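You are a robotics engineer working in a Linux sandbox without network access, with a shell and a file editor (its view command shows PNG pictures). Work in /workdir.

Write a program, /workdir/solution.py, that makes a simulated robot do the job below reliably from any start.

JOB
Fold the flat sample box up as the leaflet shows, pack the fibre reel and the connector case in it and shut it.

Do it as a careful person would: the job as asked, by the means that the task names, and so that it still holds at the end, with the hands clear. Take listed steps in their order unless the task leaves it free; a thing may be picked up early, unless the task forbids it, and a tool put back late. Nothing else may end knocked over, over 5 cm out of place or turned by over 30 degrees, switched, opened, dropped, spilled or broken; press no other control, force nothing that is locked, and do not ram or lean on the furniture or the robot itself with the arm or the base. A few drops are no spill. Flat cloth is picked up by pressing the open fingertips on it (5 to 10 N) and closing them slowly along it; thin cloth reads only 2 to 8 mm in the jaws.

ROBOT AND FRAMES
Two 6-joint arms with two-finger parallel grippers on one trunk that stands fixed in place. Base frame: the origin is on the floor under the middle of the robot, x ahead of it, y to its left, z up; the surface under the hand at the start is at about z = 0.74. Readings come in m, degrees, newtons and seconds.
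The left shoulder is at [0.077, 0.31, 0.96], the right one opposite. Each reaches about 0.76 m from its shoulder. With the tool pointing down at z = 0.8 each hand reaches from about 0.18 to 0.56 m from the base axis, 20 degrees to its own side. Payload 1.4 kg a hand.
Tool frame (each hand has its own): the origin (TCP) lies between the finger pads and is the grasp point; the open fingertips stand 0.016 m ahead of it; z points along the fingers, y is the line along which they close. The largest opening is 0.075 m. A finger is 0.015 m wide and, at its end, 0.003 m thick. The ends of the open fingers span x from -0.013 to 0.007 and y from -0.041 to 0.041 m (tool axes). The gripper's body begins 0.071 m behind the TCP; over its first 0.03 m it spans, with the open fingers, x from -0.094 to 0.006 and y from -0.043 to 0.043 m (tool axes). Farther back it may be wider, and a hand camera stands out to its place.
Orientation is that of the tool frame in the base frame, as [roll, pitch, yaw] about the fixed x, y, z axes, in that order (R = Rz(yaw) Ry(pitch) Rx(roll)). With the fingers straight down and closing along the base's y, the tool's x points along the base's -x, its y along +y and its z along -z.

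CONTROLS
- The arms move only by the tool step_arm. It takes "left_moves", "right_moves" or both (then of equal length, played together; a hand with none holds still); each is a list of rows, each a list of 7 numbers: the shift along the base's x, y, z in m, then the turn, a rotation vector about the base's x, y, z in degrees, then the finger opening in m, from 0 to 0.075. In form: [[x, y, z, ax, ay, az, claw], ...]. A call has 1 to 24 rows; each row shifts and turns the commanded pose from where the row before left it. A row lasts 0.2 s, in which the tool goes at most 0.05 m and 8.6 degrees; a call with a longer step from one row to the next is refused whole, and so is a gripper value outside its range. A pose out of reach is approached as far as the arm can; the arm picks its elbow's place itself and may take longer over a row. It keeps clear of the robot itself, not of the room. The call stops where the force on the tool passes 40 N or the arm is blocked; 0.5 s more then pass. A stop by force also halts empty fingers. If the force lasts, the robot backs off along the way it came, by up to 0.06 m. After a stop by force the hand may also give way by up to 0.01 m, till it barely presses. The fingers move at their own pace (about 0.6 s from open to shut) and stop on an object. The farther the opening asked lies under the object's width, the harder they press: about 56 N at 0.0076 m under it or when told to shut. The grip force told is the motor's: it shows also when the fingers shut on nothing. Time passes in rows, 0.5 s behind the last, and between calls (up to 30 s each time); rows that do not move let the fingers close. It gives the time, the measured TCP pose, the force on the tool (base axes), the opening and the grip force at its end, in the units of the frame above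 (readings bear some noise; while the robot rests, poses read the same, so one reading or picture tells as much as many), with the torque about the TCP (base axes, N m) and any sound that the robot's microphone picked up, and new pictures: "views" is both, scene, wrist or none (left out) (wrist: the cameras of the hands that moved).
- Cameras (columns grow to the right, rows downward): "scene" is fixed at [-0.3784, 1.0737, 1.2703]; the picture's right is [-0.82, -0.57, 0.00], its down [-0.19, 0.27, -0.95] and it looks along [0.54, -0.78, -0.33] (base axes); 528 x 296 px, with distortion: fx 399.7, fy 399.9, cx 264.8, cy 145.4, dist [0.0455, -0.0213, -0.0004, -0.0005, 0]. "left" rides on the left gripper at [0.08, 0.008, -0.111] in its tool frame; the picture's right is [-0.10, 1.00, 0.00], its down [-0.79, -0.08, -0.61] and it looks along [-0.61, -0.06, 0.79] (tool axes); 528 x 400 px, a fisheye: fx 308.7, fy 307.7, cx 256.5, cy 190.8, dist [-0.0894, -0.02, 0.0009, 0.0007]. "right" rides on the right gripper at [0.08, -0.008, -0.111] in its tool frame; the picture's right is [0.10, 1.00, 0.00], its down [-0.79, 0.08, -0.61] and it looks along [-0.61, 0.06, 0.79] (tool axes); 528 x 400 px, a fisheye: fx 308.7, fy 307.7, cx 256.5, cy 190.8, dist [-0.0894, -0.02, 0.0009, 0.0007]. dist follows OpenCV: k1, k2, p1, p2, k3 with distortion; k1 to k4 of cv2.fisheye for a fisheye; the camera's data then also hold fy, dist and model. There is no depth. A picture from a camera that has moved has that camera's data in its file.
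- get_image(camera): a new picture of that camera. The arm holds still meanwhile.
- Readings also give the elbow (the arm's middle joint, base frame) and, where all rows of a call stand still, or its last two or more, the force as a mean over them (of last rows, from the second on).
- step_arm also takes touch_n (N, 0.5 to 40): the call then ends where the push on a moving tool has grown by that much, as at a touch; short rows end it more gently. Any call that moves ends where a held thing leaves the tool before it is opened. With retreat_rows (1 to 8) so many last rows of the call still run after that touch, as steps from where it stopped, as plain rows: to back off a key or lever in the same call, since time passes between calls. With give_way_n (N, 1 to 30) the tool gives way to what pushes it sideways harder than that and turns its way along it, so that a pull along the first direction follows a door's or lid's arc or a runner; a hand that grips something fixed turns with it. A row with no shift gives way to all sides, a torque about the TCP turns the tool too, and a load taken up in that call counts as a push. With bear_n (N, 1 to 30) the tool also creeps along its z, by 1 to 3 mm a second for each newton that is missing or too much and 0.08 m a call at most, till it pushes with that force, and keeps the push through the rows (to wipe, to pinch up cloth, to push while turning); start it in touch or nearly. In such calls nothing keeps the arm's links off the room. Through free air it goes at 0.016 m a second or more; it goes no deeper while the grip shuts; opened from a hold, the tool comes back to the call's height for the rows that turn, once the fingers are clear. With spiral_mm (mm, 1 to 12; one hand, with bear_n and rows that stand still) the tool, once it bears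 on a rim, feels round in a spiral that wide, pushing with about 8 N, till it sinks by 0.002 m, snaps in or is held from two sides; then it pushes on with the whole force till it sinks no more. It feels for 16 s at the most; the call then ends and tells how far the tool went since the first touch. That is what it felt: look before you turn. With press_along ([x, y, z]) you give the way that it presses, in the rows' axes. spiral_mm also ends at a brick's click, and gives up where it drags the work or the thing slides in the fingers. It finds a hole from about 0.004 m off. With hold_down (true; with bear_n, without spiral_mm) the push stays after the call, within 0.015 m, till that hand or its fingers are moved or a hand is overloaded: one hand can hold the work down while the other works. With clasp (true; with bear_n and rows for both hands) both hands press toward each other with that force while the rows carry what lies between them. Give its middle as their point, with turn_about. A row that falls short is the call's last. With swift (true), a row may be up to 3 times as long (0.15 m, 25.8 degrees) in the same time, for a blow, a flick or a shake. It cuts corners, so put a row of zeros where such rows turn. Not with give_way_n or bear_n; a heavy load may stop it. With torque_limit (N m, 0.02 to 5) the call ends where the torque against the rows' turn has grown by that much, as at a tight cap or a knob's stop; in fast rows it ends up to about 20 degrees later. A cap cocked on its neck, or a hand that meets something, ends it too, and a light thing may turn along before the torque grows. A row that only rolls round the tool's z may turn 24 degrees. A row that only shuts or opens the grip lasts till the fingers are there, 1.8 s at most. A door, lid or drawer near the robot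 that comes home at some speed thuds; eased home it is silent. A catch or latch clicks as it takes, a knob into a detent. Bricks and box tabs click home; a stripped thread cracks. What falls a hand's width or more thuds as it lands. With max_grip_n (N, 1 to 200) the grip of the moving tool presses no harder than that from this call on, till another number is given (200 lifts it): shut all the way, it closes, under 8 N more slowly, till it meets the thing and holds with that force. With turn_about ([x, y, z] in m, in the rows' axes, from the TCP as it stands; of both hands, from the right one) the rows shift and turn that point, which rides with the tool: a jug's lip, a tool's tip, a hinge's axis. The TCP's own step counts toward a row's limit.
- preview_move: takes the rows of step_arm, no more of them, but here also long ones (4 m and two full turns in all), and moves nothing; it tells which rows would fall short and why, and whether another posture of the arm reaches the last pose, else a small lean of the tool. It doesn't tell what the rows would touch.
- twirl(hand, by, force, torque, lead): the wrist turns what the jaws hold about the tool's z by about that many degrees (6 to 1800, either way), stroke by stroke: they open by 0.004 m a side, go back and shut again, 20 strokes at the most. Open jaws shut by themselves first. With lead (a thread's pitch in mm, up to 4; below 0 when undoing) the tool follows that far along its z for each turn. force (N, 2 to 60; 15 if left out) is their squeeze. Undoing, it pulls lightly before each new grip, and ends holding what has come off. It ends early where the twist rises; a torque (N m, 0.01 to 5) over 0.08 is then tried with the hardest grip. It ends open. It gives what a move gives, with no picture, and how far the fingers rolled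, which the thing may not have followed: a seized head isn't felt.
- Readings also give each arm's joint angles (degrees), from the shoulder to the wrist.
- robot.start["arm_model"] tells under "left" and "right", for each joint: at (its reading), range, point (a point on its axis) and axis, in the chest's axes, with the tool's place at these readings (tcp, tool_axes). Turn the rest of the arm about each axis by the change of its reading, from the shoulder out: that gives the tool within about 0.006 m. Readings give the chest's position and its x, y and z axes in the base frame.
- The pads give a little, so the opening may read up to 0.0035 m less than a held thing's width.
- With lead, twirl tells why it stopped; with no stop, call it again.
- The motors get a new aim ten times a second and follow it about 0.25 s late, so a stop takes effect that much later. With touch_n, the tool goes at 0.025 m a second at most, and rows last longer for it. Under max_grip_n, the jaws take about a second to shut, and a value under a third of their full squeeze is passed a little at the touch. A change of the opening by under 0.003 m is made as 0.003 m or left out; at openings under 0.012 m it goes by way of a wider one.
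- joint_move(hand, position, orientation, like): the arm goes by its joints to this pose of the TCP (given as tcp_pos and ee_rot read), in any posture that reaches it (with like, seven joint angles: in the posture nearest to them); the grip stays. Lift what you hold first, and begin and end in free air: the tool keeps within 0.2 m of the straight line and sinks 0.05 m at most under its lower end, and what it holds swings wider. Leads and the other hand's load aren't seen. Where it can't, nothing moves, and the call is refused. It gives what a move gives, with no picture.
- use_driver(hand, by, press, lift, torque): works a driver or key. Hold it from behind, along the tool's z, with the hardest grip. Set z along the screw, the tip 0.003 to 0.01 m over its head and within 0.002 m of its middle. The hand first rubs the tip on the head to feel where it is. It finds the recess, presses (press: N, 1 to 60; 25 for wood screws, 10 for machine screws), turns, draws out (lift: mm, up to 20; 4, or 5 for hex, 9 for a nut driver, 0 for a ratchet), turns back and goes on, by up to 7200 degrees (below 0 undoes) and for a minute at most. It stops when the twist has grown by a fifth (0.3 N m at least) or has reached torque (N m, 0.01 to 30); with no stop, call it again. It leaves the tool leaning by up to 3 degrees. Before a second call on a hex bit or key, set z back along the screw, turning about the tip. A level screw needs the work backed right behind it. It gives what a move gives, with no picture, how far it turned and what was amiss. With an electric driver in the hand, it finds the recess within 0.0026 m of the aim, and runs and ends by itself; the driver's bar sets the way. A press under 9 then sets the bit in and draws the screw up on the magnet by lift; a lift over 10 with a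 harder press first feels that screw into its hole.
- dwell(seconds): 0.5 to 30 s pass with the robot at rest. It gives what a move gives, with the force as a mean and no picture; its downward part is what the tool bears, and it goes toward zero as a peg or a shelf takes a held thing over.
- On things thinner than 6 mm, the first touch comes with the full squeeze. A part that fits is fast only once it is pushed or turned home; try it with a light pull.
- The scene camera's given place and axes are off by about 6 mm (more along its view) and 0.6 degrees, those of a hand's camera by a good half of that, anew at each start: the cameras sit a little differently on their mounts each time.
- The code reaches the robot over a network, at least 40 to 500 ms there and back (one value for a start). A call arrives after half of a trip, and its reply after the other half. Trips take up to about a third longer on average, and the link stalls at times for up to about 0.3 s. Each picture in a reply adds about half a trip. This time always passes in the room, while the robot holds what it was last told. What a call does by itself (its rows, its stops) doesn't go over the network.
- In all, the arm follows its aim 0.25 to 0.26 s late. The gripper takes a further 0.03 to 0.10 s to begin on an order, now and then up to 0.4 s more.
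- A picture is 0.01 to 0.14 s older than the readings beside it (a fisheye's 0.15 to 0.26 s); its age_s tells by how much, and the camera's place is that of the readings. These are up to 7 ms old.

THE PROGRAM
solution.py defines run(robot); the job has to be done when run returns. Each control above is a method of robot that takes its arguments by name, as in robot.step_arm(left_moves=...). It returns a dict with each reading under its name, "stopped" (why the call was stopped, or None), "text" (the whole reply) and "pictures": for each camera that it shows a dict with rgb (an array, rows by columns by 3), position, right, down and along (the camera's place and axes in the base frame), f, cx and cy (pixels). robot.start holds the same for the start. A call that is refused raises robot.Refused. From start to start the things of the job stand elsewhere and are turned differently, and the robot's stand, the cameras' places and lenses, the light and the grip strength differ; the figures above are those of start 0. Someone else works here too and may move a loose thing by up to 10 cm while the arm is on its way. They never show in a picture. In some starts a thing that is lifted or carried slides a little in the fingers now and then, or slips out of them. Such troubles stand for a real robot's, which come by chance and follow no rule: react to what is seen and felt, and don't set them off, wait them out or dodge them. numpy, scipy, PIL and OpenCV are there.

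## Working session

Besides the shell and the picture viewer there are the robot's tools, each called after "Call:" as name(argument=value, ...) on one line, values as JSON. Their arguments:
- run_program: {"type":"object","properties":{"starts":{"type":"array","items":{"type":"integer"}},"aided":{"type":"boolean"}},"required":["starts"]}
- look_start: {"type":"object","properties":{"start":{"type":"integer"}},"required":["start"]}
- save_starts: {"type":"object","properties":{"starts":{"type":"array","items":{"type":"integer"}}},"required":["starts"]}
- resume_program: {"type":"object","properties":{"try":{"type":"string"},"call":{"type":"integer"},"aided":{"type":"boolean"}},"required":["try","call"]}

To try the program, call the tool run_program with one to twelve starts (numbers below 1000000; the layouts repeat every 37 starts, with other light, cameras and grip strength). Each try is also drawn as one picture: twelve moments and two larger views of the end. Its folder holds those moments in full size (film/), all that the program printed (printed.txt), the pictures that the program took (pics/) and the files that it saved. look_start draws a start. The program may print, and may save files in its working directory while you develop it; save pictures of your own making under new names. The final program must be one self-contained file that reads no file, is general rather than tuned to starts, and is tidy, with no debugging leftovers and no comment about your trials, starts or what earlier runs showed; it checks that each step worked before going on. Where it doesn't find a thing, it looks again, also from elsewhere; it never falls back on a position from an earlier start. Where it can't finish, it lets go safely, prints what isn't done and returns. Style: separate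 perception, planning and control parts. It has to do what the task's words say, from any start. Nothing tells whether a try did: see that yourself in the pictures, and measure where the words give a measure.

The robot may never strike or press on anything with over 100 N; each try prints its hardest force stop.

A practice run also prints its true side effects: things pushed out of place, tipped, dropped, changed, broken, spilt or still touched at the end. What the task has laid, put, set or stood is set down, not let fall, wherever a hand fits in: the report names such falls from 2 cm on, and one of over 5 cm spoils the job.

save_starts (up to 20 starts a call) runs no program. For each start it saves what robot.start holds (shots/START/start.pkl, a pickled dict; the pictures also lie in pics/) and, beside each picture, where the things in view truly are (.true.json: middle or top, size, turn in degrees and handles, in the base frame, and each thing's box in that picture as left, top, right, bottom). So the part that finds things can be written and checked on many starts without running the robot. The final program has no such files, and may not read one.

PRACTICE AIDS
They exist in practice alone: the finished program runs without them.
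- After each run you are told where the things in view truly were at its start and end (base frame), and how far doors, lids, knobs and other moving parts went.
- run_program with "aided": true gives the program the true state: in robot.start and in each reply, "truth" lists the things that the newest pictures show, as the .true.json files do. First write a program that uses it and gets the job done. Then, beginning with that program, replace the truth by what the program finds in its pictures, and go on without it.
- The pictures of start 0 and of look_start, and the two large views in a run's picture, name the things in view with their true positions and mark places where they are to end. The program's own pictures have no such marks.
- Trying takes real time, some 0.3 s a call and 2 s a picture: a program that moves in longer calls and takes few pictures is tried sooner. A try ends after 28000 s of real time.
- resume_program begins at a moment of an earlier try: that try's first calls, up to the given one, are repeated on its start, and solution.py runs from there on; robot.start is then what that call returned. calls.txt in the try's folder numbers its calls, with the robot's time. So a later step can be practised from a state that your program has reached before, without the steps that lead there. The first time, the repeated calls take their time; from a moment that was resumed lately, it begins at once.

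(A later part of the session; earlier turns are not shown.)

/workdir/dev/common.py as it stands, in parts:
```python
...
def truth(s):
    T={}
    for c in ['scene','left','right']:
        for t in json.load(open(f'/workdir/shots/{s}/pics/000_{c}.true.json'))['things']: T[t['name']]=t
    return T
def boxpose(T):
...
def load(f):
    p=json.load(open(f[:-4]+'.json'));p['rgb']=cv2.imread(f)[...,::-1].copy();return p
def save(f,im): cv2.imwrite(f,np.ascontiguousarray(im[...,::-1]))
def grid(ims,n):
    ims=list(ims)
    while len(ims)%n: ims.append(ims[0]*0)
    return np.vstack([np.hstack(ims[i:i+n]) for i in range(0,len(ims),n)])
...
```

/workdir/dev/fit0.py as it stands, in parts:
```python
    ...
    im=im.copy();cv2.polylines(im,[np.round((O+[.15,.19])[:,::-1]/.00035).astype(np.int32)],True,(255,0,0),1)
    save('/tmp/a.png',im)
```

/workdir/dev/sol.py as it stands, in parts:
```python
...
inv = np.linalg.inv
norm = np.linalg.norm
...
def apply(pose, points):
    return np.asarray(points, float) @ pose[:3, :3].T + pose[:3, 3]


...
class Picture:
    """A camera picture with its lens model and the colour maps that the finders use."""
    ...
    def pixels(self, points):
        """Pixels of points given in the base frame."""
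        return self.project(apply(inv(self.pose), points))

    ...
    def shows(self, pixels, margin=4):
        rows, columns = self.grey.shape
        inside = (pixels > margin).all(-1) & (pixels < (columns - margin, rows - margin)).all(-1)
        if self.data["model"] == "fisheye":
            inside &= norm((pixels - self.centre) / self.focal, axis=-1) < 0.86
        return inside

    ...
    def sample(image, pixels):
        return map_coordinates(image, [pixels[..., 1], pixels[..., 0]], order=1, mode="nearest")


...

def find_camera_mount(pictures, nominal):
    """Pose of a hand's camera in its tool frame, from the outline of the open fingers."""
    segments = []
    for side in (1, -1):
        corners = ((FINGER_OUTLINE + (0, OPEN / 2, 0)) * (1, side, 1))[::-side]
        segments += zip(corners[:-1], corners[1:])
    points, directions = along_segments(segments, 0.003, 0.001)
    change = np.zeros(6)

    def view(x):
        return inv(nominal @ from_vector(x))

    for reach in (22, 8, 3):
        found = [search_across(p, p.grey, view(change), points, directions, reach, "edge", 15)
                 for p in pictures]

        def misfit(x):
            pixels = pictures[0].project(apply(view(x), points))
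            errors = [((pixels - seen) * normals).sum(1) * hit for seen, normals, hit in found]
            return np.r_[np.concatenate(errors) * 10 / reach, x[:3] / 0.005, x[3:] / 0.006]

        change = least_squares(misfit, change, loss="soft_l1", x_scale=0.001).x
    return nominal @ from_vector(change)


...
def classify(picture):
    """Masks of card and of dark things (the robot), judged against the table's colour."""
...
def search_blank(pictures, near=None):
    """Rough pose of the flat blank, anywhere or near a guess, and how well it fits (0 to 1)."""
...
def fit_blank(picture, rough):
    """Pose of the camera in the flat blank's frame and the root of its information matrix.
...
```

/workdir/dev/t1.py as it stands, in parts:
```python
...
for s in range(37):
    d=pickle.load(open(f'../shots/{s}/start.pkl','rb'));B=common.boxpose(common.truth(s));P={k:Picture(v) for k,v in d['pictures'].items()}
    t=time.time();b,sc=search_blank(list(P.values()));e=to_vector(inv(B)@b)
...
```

View /tmp/v.png

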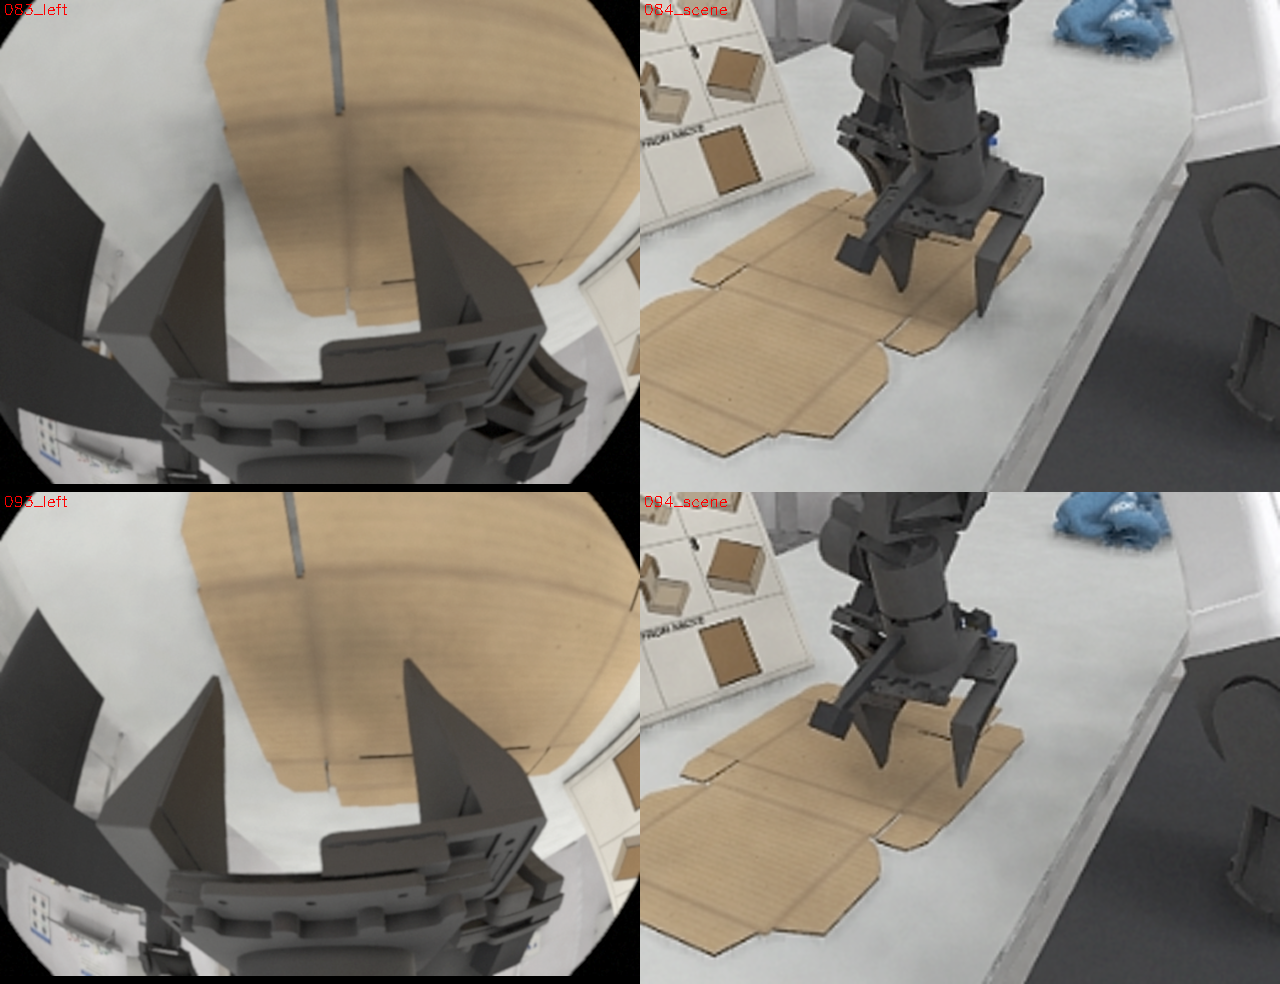

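```bash
cd /workdir/dev; cat > t2.py <<'E'
import common,pickle
from sol import *
ims=[]
for s in range(37):
    d=pickle.load(open(f'../shots/{s}/start.pkl','rb'));B=common.boxpose(common.truth(s));P={k:Picture(v) for k,v in d['pictures'].items()}
    f=fit_blank(P['left'],search_blank([P['left']],B)[0]);P['left'].pose=B@f[0]
    c=.005;g=np.stack(np.meshgrid(np.arange(.9,.1,-c),np.arange(.65,-.55,-c),[.74],indexing='ij'),-1)[:,:,0]
    im=np.zeros(g.shape,np.uint8)
    for k in('scene','right','left'):
        p=P[k];uv=p.pixels(g);ok=p.shows(uv)&((p.sample(classify(p)[1]*1.,uv)==0)|(k=='scene'))&(apply(inv(p.pose),g)[...,2]>.03)
        if k!='scene':ok&=norm((uv-p.centre)/p.focal,axis=-1)<.8
        v=cv2.remap(p.rgb,uv[...,0].astype('f'),uv[...,1].astype('f'),1);v=np.clip(v*(190/np.percentile(p.grey,85)),0,255);im[ok]=v[ok]
    for x in(.2,.3,.4,.5,.6,.7): im[int((.9-x)/c),::3]=(255,0,0)
    im[::3,130]=(255,0,0);cv2.putText(im,str(s),(3,14),0,.5,(0,255,0),2);ims.append(im)
common.save('/tmp/a.png',common.grid(ims,7))
E
python3 t2.py
```

```text
(no output)
```

View /tmp/a.png

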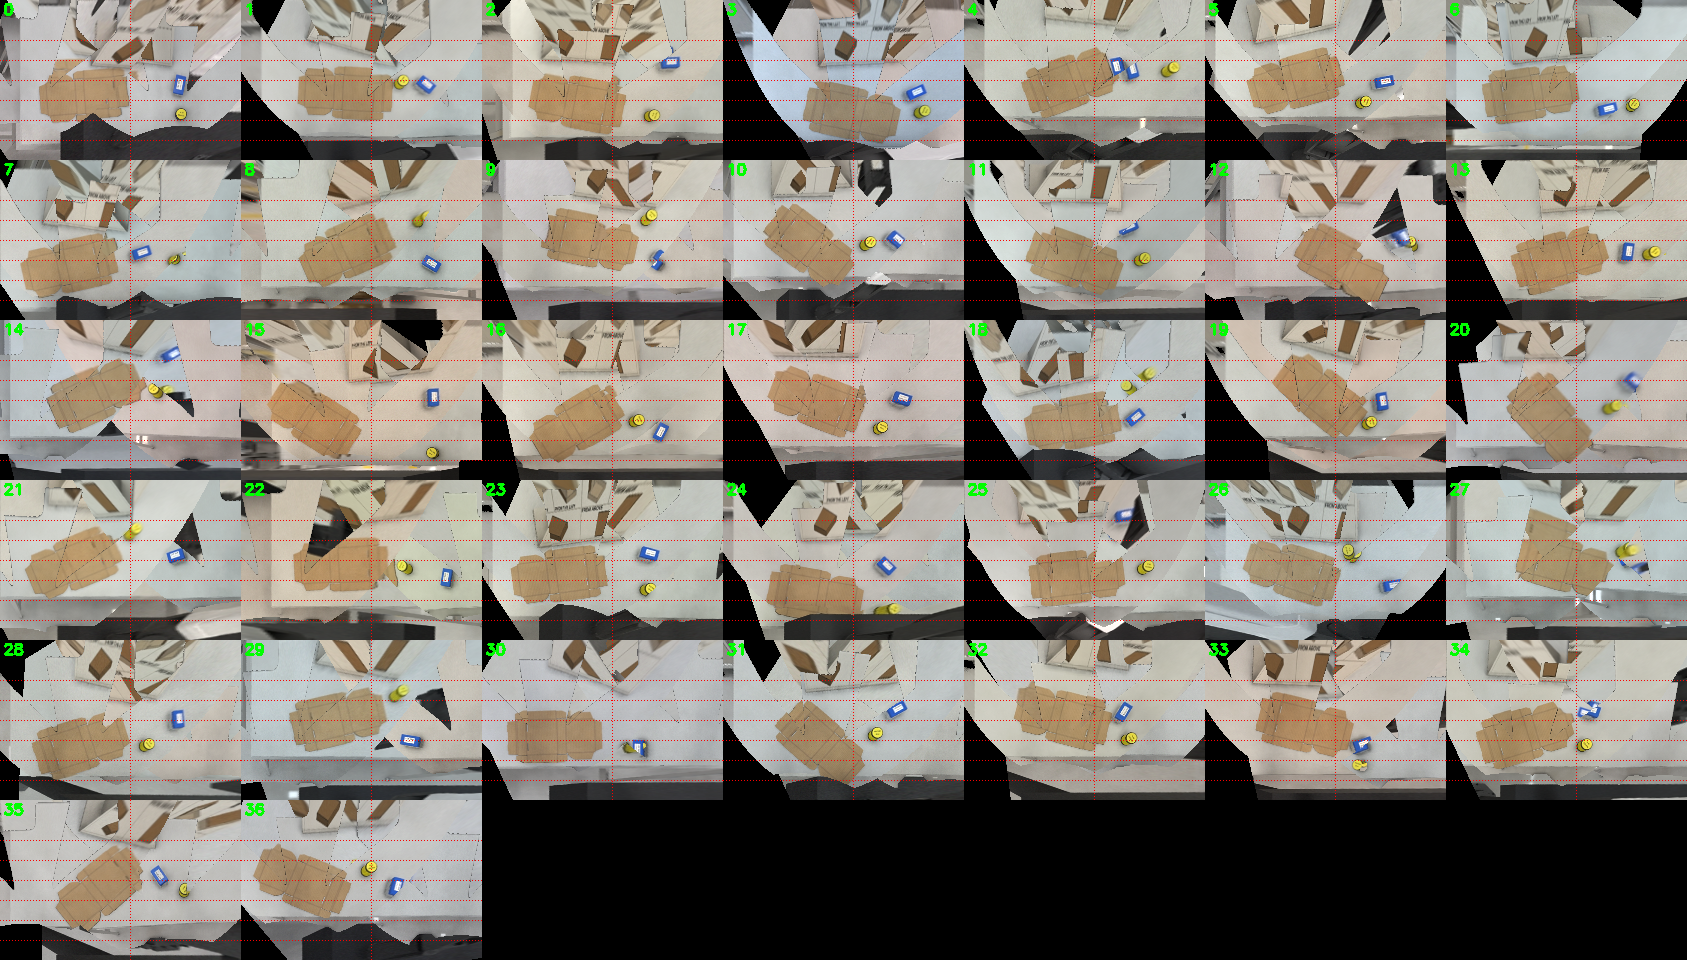

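```bash
cd /workdir && ls -la . src dev runs && wc -l src/*.py dev/*.py
```

```text
.:
total 48
drwxr-xr-x  8 agent agent 4096 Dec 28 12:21 .
drwxr-xr-x 22 root  root  4096 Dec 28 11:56 ..
-rw-r--r--  1 agent agent  145 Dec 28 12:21 build.py
drwxr-xr-x  3 agent agent 4096 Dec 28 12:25 dev
drwxr-xr-x  2 agent agent 4096 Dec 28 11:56 pics
drwxr-xr-x  9 agent agent 4096 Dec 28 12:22 runs
drwxr-xr-x 39 agent agent 4096 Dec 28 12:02 shots
-rw-r--r--  1 agent agent 1329 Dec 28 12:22 solution.py
drwxr-xr-x  2 agent agent 4096 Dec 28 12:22 src
drwxr-xr-x  3 agent agent 4096 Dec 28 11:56 start0
-rw-r--r--  1 agent agent  567 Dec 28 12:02 summ.py

dev:
total 4048
drwxr-xr-x 3 agent agent    4096 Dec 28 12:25 .
drwxr-xr-x 8 agent agent    4096 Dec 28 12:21 ..
drwxr-xr-x 2 agent agent    4096 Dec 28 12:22 __pycache__
-rw-r--r-- 1 agent agent    1231 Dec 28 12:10 an1.py
-rw-r--r-- 1 agent agent    1312 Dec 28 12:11 an2.py
-rw-r--r-- 1 agent agent 3753020 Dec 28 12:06 avg.npy
-rw-r--r-- 1 agent agent  285109 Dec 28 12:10 cal.pkl
-rw-r--r-- 1 agent agent    2877 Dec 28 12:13 common.py
-rw-r--r-- 1 agent agent    1710 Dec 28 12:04 dims.py
-rw-r--r-- 1 agent agent    1338 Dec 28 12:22 ex.py
-rw-r--r-- 1 agent agent    2561 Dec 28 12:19 fing.py
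-rw-r--r-- 1 agent agent    4118 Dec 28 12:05 fit0.py
-rw-r--r-- 1 agent agent    2978 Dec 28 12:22 h.py
-rw-r--r-- 1 agent agent    2466 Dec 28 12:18 kin.py
-rw-r--r-- 1 agent agent    1633 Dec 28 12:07 lib0.py
-rw-r--r-- 1 agent agent   29492 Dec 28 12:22 sol.py
-rw-r--r-- 1 agent agent     667 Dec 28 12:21 t1.py
-rw-r--r-- 1 agent agent     996 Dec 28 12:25 t2.py
-rw-r--r-- 1 agent agent    1272 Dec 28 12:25 v.py

runs:
total 36
drwxr-xr-x 9 agent agent 4096 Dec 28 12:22 .
drwxr-xr-x 8 agent agent 4096 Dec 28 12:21 ..
drwxr-xr-x 4 agent agent 4096 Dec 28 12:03 003_start0
drwxr-xr-x 4 agent agent 4096 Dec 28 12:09 004_start1
drwxr-xr-x 4 agent agent 4096 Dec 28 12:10 004_start18
drwxr-xr-x 4 agent agent 4096 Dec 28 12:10 004_start2
drwxr-xr-x 4 agent agent 4096 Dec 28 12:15 005_start1
drwxr-xr-x 3 agent agent 4096 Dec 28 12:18 006_start1
drwxr-xr-x 4 agent agent 4096 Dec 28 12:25 007_start1

src:
total 48
drwxr-xr-x 2 agent agent  4096 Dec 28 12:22 .
drwxr-xr-x 8 agent agent  4096 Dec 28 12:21 ..
-rw-r--r-- 1 agent agent  2462 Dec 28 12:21 00_head.py
-rw-r--r-- 1 agent agent  3228 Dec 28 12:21 10_arm.py
-rw-r--r-- 1 agent agent  2695 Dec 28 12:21 20_box.py
-rw-r--r-- 1 agent agent 11599 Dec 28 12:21 30_see.py
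-rw-r--r-- 1 agent agent  1899 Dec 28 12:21 40_cal.py
-rw-r--r-- 1 agent agent  6945 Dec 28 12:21 50_ctl.py
-rw-r--r-- 1 agent agent   666 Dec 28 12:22 60_plan.py
   93 src/00_head.py
   80 src/10_arm.py
   54 src/20_box.py
  236 src/30_see.py
   43 src/40_cal.py
  155 src/50_ctl.py
   15 src/60_plan.py
   24 dev/an1.py
   18 dev/an2.py
   55 dev/common.py
   30 dev/dims.py
   20 dev/ex.py
   42 dev/fing.py
   65 dev/fit0.py
   47 dev/h.py
   56 dev/kin.py
   33 dev/lib0.py
  674 dev/sol.py
    9 dev/t1.py
   15 dev/t2.py
   18 dev/v.py
 1782 total
```

```bash
cd /workdir && cat src/00_head.py src/10_arm.py src/20_box.py
```

```text
"""Fold the flat sample box, pack the fibre reel and the connector case, and shut the lid.

Parts: geometry, models of the arm and of the box, perception, calibration, control,
planning, and the job itself. Lengths are in metres, poses are 4x4 matrices.
"""
import cv2
import numpy as np
from scipy.ndimage import map_coordinates
from scipy.optimize import least_squares
from scipy.spatial.transform import Rotation

HANDS = ("left", "right")
TABLE_Z = 0.74
inv = np.linalg.inv
norm = np.linalg.norm


class Trouble(Exception):
    """A step of the job could not be done."""


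# ---------------------------------------------------------------------------
# Geometry
# ---------------------------------------------------------------------------

def turn(axis, angle):
    """Rotation matrix about a unit axis, angle in radians."""
    x, y, z = axis
    k = np.array([[0.0, -z, y], [z, 0.0, -x], [-y, x, 0.0]])
    return np.eye(3) + np.sin(angle) * k + (1 - np.cos(angle)) * k @ k


def rx(degrees):
    return turn((1, 0, 0), np.radians(degrees))


def ry(degrees):
    return turn((0, 1, 0), np.radians(degrees))


def rz(degrees):
    return turn((0, 0, 1), np.radians(degrees))


def frame(position=(0, 0, 0), rotation=np.eye(3)):
    pose = np.eye(4)
    pose[:3, :3] = rotation
    pose[:3, 3] = position
    return pose


def hinge(point, axis, angle):
    """Motion that turns about the line through point along axis."""
    rotation = turn(axis, angle)
    return frame(np.asarray(point) - rotation @ point, rotation)


def apply(pose, points):
    return np.asarray(points, float) @ pose[:3, :3].T + pose[:3, 3]


def from_vector(v):
    """Pose from a shift and a rotation vector."""
    angle = norm(v[3:6])
    return frame(v[:3], turn(np.asarray(v[3:6]) / angle, angle) if angle > 1e-12 else np.eye(3))


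def rotation_vector(rotation):
    return Rotation.from_matrix(rotation[:3, :3]).as_rotvec()


def to_vector(pose):
    return np.r_[pose[:3, 3], rotation_vector(pose)]


def blend(a, b, t):
    """Pose at the share t of the straight way from a to b."""
    swing = from_vector(np.r_[0, 0, 0, t * rotation_vector(b[:3, :3] @ a[:3, :3].T)])
    return frame(a[:3, 3] + t * (b[:3, 3] - a[:3, 3]), swing[:3, :3] @ a[:3, :3])


def on_table(x, y, yaw):
    return frame((x, y, TABLE_Z), turn((0, 0, 1), yaw))


def heading(pose):
    return np.arctan2(pose[1, 0], pose[0, 0])


def wrap(angle):
    return (angle + np.pi) % (2 * np.pi) - np.pi


# ---------------------------------------------------------------------------
# Model of the arm (given for the left one; the right one is its mirror image)
# ---------------------------------------------------------------------------

JOINT_AXES = np.array([[0, 0, -1], [0, 1, 0], [0, 1, 0], [0, 1, 0], [-1, 0, 0], [0, 1, 0]], float)
JOINT_POINTS = np.array([[0.06, 0.3, 0.92], [0.08, 0.3, 0.96], [0.08, 0.3, 1.224],
                         [0.02, 0.3, 1.469], [0.02, 0.3, 1.543], [0.02, 0.3, 1.543]])
JOINT_RANGES = np.radians([[-148, 173], [-88, 118], [2, 175], [-88, 88], [2, 178], [-118, 118]])
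TOOL_AT_ZERO = frame((0.064, 0.1337, 1.543), rx(90))
MIRROR = np.diag([1.0, -1.0, 1.0, 1.0])
FRICTION_BAND = np.radians([0.5, 1.35, 1.15, 0.85, 0.8, 0.85])
GEAR_PLAY = np.radians([0.25, 0.1, 0.04, 0.12, 0.2, 0.25])
TIP = 0.016
OPEN = 0.075


def sided(hand, pose):
    return pose if hand == "left" else MIRROR @ pose @ MIRROR


def link_motions(q):
    motions, motion = [], np.eye(4)
    for point, axis, angle in zip(JOINT_POINTS, JOINT_AXES, q):
        motion = motion @ hinge(point, axis, angle)
        motions.append(motion)
    return motions


def forward(hand, q):
    return sided(hand, link_motions(q)[-1] @ TOOL_AT_ZERO)


def inverse(hand, pose):
    """Joint angles for a tool pose, or None if it is too far away."""
    pose = sided(hand, pose)
    x, _, z, tcp = pose[:3].T
    wrist = tcp - 0.044 * x - 0.1663 * z - (0.06, 0.3, 0.96)
    azimuth = np.arctan2(wrist[1], wrist[0])
    out = np.array([np.cos(azimuth), np.sin(azimuth), 0])
    pitch = np.arctan2(z @ out, z[2]) % (2 * np.pi)
    reach, height = wrist @ out - 0.02 - 0.074 * np.sin(pitch), wrist[2] - 0.074 * np.cos(pitch)
    upper, fore = 0.264, np.hypot(0.06, 0.245)
    cosine = (reach ** 2 + height ** 2 - upper ** 2 - fore ** 2) / (2 * upper * fore)
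    if abs(cosine) > 1:
        return None
    bend = np.arccos(cosine)
    shoulder = np.arctan2(reach, height) - np.arctan2(fore * np.sin(bend), upper + fore * cosine)
    elbow = bend + np.arctan2(0.06, 0.245)
    swing = np.arccos(np.clip(z[0] * out[1] - z[1] * out[0], -1, 1))
    q = np.array([-azimuth, shoulder, elbow, pitch - shoulder - elbow, swing, 0.0])
    q[5] = -heading(forward("left", q).T[:3, :3] @ pose[:3, :3])
    return q


def joint_room(q):
    """Least distance of any joint from its end, in degrees; negative if out of reach."""
    if q is None:
        return -90.0
    stretch = q[2] - np.radians(20)
    return np.degrees(min((q - JOINT_RANGES[:, 0]).min(), (JOINT_RANGES[:, 1] - q).min(), stretch))


class ArmModel:
    """Where the tool truly is for given motor angles: a shifted base and joint zeros."""

    SPREAD = np.r_[0.012, 0.008, 0.006, 0.005, 0.008, 0.002, np.radians([0.4, 0.5, 0.5, 2.5, 2, 2.5])]

    def __init__(self, hand, errors=np.zeros(12)):
        self.hand, self.errors = hand, errors
        foot = sided(hand, frame(JOINT_POINTS[0]))
        self.base = foot @ from_vector(errors[:6]) @ inv(foot)

    def tool(self, q):
        return self.base @ forward(self.hand, q + self.errors[6:])

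    def joints(self, pose):
        q = inverse(self.hand, inv(self.base) @ pose)
        return None if q is None else q - self.errors[6:]


# ---------------------------------------------------------------------------
# Model of the box. Box frame: origin on the table under the middle of the floor panel,
# y toward the lid, z up. A sign s (+1 or -1) names the side toward +x or -x.
# ---------------------------------------------------------------------------

CARD = 0.003
HALF_X, HALF_Y, WALL = 0.0865, 0.0765, 0.043
EAR_Y, LID_Y, FLAP_Y, WING_X, TUCK = 0.0731, 0.1196, 0.2626, 0.0822, 0.035


def _panels():
    """name: (parent, point on the crease, axis that folds it up, outline in the flat blank)."""
    def both(half):
        return half + [(-x, y) for x, y in half[::-1]]

    table = {
        "floor": (None, (0, 0), (1, 0, 0), both([(86.5, -76.5), (86.5, 76.5)])),
        "front": ("floor", (0, -76.5), (-1, 0, 0), both([(87.5, -119.5), (87.5, -76.5)])),
        "rim": ("front", (0, -119.5), (-1, 0, 0), both([(84, -126.3), (84, -119.5)])),
        "inner": ("rim", (0, -126.3), (-1, 0, 0), both(
            [(29, -168), (31, -170.8), (63, -170.8), (65, -168), (81.3, -168), (83.5, -126.3)])),
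        "back": ("floor", (0, 76.5), (1, 0, 0), both([(86.5, 76.5), (86.5, 119.6)])),
        "lid": ("back", (0, 119.6), (1, 0, 0), both([(82.2, 119.6), (82.2, 262.6)])),
        "flap": ("lid", (0, 262.6), (1, 0, 0), both([(78.5, 262.6), (65, 297.5)])),
    }
    for s in (1, -1):
        def put(name, parent, point, axis, outline):
            table[name, s] = (parent, (s * point[0], point[1]), axis,
                              [(s * x, y) for x, y in outline][::s])
        put("side", "floor", (86.5, 0), (0, -s, 0),
            [(86.5, -73.1), (129.5, -73.1), (129.5, 73.1), (86.5, 73.1)])
        put("front ear", ("side", s), (108, -73.1), (-1, 0, 0),
            [(89.5, -129), (117, -129), (127.5, -107), (127.5, -73.1), (89.5, -73.1)])
        put("back ear", ("side", s), (108, 73.1), (1, 0, 0),
            [(89.5, 73.1), (127.5, 73.1), (127.5, 103), (117, 124), (89.5, 124)])
        put("wing", "lid", (82.2, 190), (0, -s, 0),
            [(82.2, 124), (92, 129), (102, 138), (110.5, 149.5), (117.2, 163), (117.2, 243.5),
             (82.2, 256)])
    return {name: (parent, np.r_[np.array(point) / 1000, CARD / 2], axis, np.array(outline) / 1000)
            for name, (parent, point, axis, outline) in table.items()}


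PANELS = _panels()


def panel_poses(folds):
    """Motion of each panel from the flat blank, for crease angles given in degrees."""
    poses = {None: np.eye(4)}
    for name, (parent, point, axis, _) in PANELS.items():
        angle = folds.get(name, 0)
        poses[name] = poses[parent] @ hinge(point, axis, np.radians(angle)) if angle else poses[parent]
    return poses
```

```bash
cd /workdir && cat src/30_see.py src/40_cal.py
```

```text
# ---------------------------------------------------------------------------
# Perception
# ---------------------------------------------------------------------------

class Picture:
    """A camera picture with its lens model and the colour maps that the finders use."""

    def __init__(self, data):
        self.data, self.rgb = data, np.asarray(data["rgb"])
        u, _, v = np.linalg.svd(np.array([data["right"], data["down"], data["along"]], float).T)
        self.told = frame(data["position"], u @ v)
        self.pose = self.told
        self.focal = np.array([data["f"], data["fy"]])
        self.centre = np.array([data["cx"], data["cy"]])
        colour = cv2.GaussianBlur(self.rgb.astype(np.float32), (0, 0), 0.6)
        self.grey = colour.mean(-1)
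        self.warmth = (colour[..., 0] - colour[..., 2]) / (colour.sum(-1) + 20)

    def project(self, points):
        """Pixels of points given in the camera's frame."""
        x, y, z = np.moveaxis(np.asarray(points, float), -1, 0)
        k = self.data["dist"]
        if self.data["model"] == "fisheye":
            radius = np.hypot(x, y) + 1e-12
            angle = np.minimum(np.arctan2(radius, z), 1.35)
            a = angle ** 2
            scale = angle * (1 + a * (k[0] + a * (k[1] + a * (k[2] + a * k[3])))) / radius
        else:
            z = np.maximum(z, 1e-3)
            a = np.minimum((x * x + y * y) / z ** 2, 1.5)
            scale = (1 + a * (k[0] + a * (k[1] + a * k[4]))) / z
        return np.stack([x * scale, y * scale], -1) * self.focal + self.centre

    def rays(self, pixels):
        """Unit rays, in the camera's frame, through pixels."""
        xy = (np.asarray(pixels, float) - self.centre) / self.focal
        bent = norm(xy, axis=-1) + 1e-12
        k, r = self.data["dist"], bent
        fisheye = self.data["model"] == "fisheye"
        last = (k[2], k[3]) if fisheye else (k[4], 0)
        for _ in range(12):
            a = r * r
            r = bent / (1 + a * (k[0] + a * (k[1] + a * (last[0] + a * last[1]))))
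        angle = r if fisheye else np.arctan(r)
        return np.concatenate([xy * (np.sin(angle) / bent)[..., None], np.cos(angle)[..., None]], -1)

    def pixels(self, points):
        """Pixels of points given in the base frame."""
        return self.project(apply(inv(self.pose), points))

    def on_plane(self, pixels, height):
        rays = self.rays(pixels) @ self.pose[:3, :3].T
        eye = self.pose[:3, 3]
        return eye + rays * ((height - eye[2]) / np.minimum(rays[..., 2], -1e-3))[..., None]

    def shows(self, pixels, margin=4):
        rows, columns = self.grey.shape
        inside = (pixels > margin).all(-1) & (pixels < (columns - margin, rows - margin)).all(-1)
        if self.data["model"] == "fisheye":
            inside &= norm((pixels - self.centre) / self.focal, axis=-1) < 0.86
        return inside

    @staticmethod
    def sample(image, pixels):
        return map_coordinates(image, [pixels[..., 1], pixels[..., 0]], order=1, mode="nearest")


def along_segments(segments, step=0.004, trim=0.003):
    """Points along segments, with the segments' directions."""
    points, directions = [], []
    for a, b in segments:
        a, b = np.asarray(a, float), np.asarray(b, float)
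        length = norm(b - a)
        if length > 2 * trim:
            for distance in np.linspace(trim, length - trim, max(2, int(length / step))):
                points.append(a + (b - a) * distance / length)
                directions.append((b - a) / length)
    return np.array(points), np.array(directions)


def search_across(picture, image, view, points, directions, reach, kind, least):
    """Look across projected model lines for a falling edge or a dark line.

    Returns the pixels found, the normals along which they were sought and a mask of hits.
    """
    pixels = picture.project(apply(view, points))
    tangents = picture.project(apply(view, points + 0.0005 * directions)) - pixels
    tangents /= norm(tangents, axis=1, keepdims=True) + 1e-12
    normals = tangents[:, ::-1] * (-1, 1)
    half = 10 if kind == "line" else 5
    offsets = np.arange(-4 * reach - half, 4 * reach + half + 1) / 4
    probes = pixels[:, None] + normals[:, None] * offsets[:, None]
    profile = sum(picture.sample(image, probes + side * tangents[:, None]) for side in (-1.2, 0, 1.2)) / 3
    before, after = profile[:, :-2 * half], profile[:, 2 * half:]
    score = (before + after) / 2 - profile[:, half:-half] if kind == "line" else before - after
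    best, peak = score.argmax(1), score.max(1)
    hit = picture.shows(pixels) & (peak > least) & (best > 0) & (best < score.shape[1] - 1)
    weight = np.clip(score - 0.7 * peak[:, None], 0, None)
    weight *= abs(np.arange(score.shape[1]) - best[:, None]) < 7
    shift = (weight * offsets[half:-half]).sum(1) / (weight.sum(1) + 1e-12)
    return pixels + normals * shift[:, None], normals, hit


FINGER_OUTLINE = np.array([[7.08, 21.64, -48.11], [6.76, 7.28, -12.74], [6.71, 2.47, 14.7],
                           [5.95, 0, 14.46], [-4.3, 0, 14.42], [-17.4, 0, -0.38],
                           [-36.35, 1.17, -22.04]]) / 1000


def find_camera_mount(pictures, nominal):
    """Pose of a hand's camera in its tool frame, from the outline of the open fingers."""
    segments = []
    for side in (1, -1):
        corners = ((FINGER_OUTLINE + (0, OPEN / 2, 0)) * (1, side, 1))[::-side]
        segments += zip(corners[:-1], corners[1:])
    points, directions = along_segments(segments, 0.003, 0.001)
    change = np.zeros(6)

    def view(x):
        return inv(nominal @ from_vector(x))

    for reach in (22, 8, 3):
        found = [search_across(p, p.grey, view(change), points, directions, reach, "edge", 15)
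                 for p in pictures]

        def misfit(x):
            pixels = pictures[0].project(apply(view(x), points))
            errors = [((pixels - seen) * normals).sum(1) * hit for seen, normals, hit in found]
            return np.r_[np.concatenate(errors) * 10 / reach, x[:3] / 0.005, x[3:] / 0.006]

        change = least_squares(misfit, change, loss="soft_l1", x_scale=0.001).x
    return nominal @ from_vector(change)


def _blank_lines():
    """The flat blank's outer edge and its creases, as points with directions."""
    half = [(0, -168), (29, -168), (31, -170.8), (63, -170.8), (65, -168), (81.3, -168),
            (83.5, -129), (89.5, -129), (117, -129), (127.5, -107), (127.5, -74), (129.5, -73),
            (129.5, 73), (127.5, 74), (127.5, 103), (117, 124), (89.5, 124), (85, 125.5),
            (92, 129), (102, 138), (110.5, 149.5), (117.2, 163), (117.2, 243.5), (83, 255.7),
            (82.2, 262), (78.5, 262.6), (65, 297.5), (0, 297.5)]
    ring = np.array([(x, y, 3) for x, y in half + [(-x, y) for x, y in half[-2:0:-1]]]) / 1000
    creases = [((-0.078, y), (0.078, y)) for y in (HALF_Y, LID_Y, FLAP_Y)]
    for s in (1, -1):
        creases += [((s * HALF_X, -0.07), (s * HALF_X, 0.07)), ((s * WING_X, 0.13), (s * WING_X, 0.25))]
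        creases += [((s * 0.092, y), (s * 0.125, y)) for y in (-EAR_Y, EAR_Y)]
    creases = [[(*end, CARD) for end in crease] for crease in creases]
    return ring, along_segments(zip(ring, np.roll(ring, -1, 0))), along_segments(creases)


BLANK_RING, BLANK_EDGE, BLANK_CREASES = _blank_lines()


def classify(picture):
    """Masks of card and of dark things (the robot), judged against the table's colour."""
    grey, warmth = picture.grey, picture.warmth
    rows, columns = np.mgrid[:grey.shape[0]:4, :grey.shape[1]:4]
    seen = picture.shows(np.stack([columns, rows], -1))
    bright = np.percentile(grey[::4, ::4][seen], 85)
    plain = warmth[::4, ::4][seen & (grey[::4, ::4] > 0.6 * bright)]
    neutral = min(np.percentile(plain, 15) + 0.01, 0.06)
    red, green, blue = np.moveaxis(cv2.GaussianBlur(picture.rgb.astype(np.float32), (0, 0), 1), -1, 0)
    card = (warmth > neutral + 0.075) & (red - green > 0.12 * (red - blue)) & (grey > 0.2 * bright)
    dark = (grey < 0.45 * bright) & ~card
    return card, cv2.morphologyEx(dark.astype(np.uint8), cv2.MORPH_OPEN, np.ones((5, 5))) > 0


def table_map(pictures, x_range, y_range, cell):
    """Votes on a grid over the table: positive for card, negative for anything else in sight."""
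    grid = np.stack(np.meshgrid(np.arange(*x_range, cell), np.arange(*y_range, cell),
                                [TABLE_Z + CARD], indexing="ij"), -1)[:, :, 0]
    votes = np.zeros(grid.shape[:2], np.float32)
    for picture in pictures:
        card, dark = classify(picture)
        pixels = picture.pixels(grid)
        labels = np.where(card, 1, np.where(dark, 0, -1)).astype(np.float32)
        votes += picture.sample(labels, pixels) * picture.shows(pixels)
    return votes


def search_blank(pictures, near=None):
    """Rough pose of the flat blank, anywhere or near a guess, and how well it fits (0 to 1)."""
    cell, radius = 0.004, 0.32
    if near is None:
        middle, spans, yaws = (0.45, 0.15), (0.25, 0.35), np.radians(np.arange(0, 360, 3))
    else:
        middle, spans = near[:2, 3], (0.06, 0.06)
        yaws = heading(near) + np.radians(np.arange(-12, 13, 1.5))
    ranges = [(m - span - radius, m + span + radius) for m, span in zip(middle, spans)]
    votes = table_map(pictures, *ranges, cell) / len(pictures)
    size, best = int(2 * radius / cell), (-1, None)
    for yaw in yaws:
        shape = np.zeros((size, size), np.uint8)
        ring = (BLANK_RING @ turn((0, 0, 1), yaw).T + radius)[:, 1::-1] / cell
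        cv2.fillPoly(shape, [np.round(ring).astype(np.int32)], 1)
        template = shape * np.float32(2) - cv2.dilate(shape, np.ones((9, 9)))
        score = cv2.matchTemplate(votes, template, cv2.TM_CCORR) / abs(template).sum()
        i, j = np.unravel_index(score.argmax(), score.shape)
        if score[i, j] > best[0]:
            best = score[i, j], on_table(ranges[0][0] + i * cell + radius,
                                         ranges[1][0] + j * cell + radius, yaw)
    return best[1], best[0]


def fit_blank(picture, rough):
    """Pose of the camera in the flat blank's frame and the root of its information matrix.

    Returns None if too little of the blank is seen or it does not fit.
    """
    hidden = cv2.dilate(classify(picture)[1].astype(np.uint8), np.ones((7, 7))).astype(np.float32)
    view = inv(picture.pose) @ rough
    for reach in (12, 9, 6, 4, 3, 2):
        parts = [(BLANK_EDGE, picture.warmth, "edge", 0.035, 0.6)]
        if reach < 5:
            parts.append((BLANK_CREASES, picture.grey, "line", 2.0, 1.0))
        found, sought = [], 0
        for (points, directions), image, kind, least, weight in parts:
            seen, normals, hit = search_across(picture, image, view, points, directions, reach, kind, least)
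            free = picture.shows(seen) & (picture.sample(hidden, seen) == 0)
            hit &= free
            sought += free.sum()
            found.append((points[hit], seen[hit], normals[hit] * weight))
        points, seen, normals = (np.concatenate(column) for column in zip(*found))
        if len(points) < 80:
            return None

        def misfit(x):
            return ((picture.project(apply(view @ from_vector(x), points)) - seen) * normals).sum(1)

        fit = least_squares(misfit, np.zeros(6), loss="soft_l1", f_scale=reach / 8, x_scale=0.002)
        view = view @ from_vector(fit.x)
    if len(points) < 0.7 * sought or np.median(abs(fit.fun)) > 0.4:
        return None
    spread = inv(fit.jac.T @ fit.jac / 1.0 ** 2) + np.diag([0.0004] * 3 + [0.002] * 3) ** 2
    return inv(view), np.linalg.cholesky(inv(spread)).T


# ---------------------------------------------------------------------------
# Calibration: the blank is the target from which both arms learn their errors
# ---------------------------------------------------------------------------

class Calibration:
    """Sightings of the blank by the hand cameras, and the arm errors that explain them."""

    def __init__(self):
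        self.models = {hand: ArmModel(hand) for hand in HANDS}
        self.mounts = {}
        self.places = []
        self.sightings = []

    def new_place(self, pose):
        """The blank has been moved to about this pose."""
        self.places.append(np.r_[pose[:2, 3], heading(pose)])

    def place(self):
        return on_table(*self.places[-1])

    def add(self, hand, q, camera_in_blank, weight):
        self.sightings.append((hand, q, len(self.places) - 1, inv(camera_in_blank), weight))

    def solve(self):
        """Fit the errors of both arms and all places of the blank; returns the worst misfit."""
        def unpack(x):
            models = {hand: ArmModel(hand, x[12 * i:12 * i + 12]) for i, hand in enumerate(HANDS)}
            return models, x[24:].reshape(-1, 3)

        def misfit(x):
            models, places = unpack(x)
            blanks = [inv(on_table(*place)) for place in places]
            errors = [weight @ to_vector(blanks[k] @ models[hand].tool(q) @ self.mounts[hand] @ view)
                      for hand, q, k, view, weight in self.sightings]
            return np.concatenate(errors + [x[:24] / np.tile(ArmModel.SPREAD, 2), (x - start)[24:]])

        start = np.concatenate([self.models[hand].errors for hand in HANDS] + self.places)
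        fit = least_squares(misfit, start, loss="soft_l1", f_scale=2, x_scale=0.002, max_nfev=15)
        self.models, places = unpack(fit.x)
        self.places = list(places)
        return abs(fit.fun[:6 * len(self.sightings)]).max()
```

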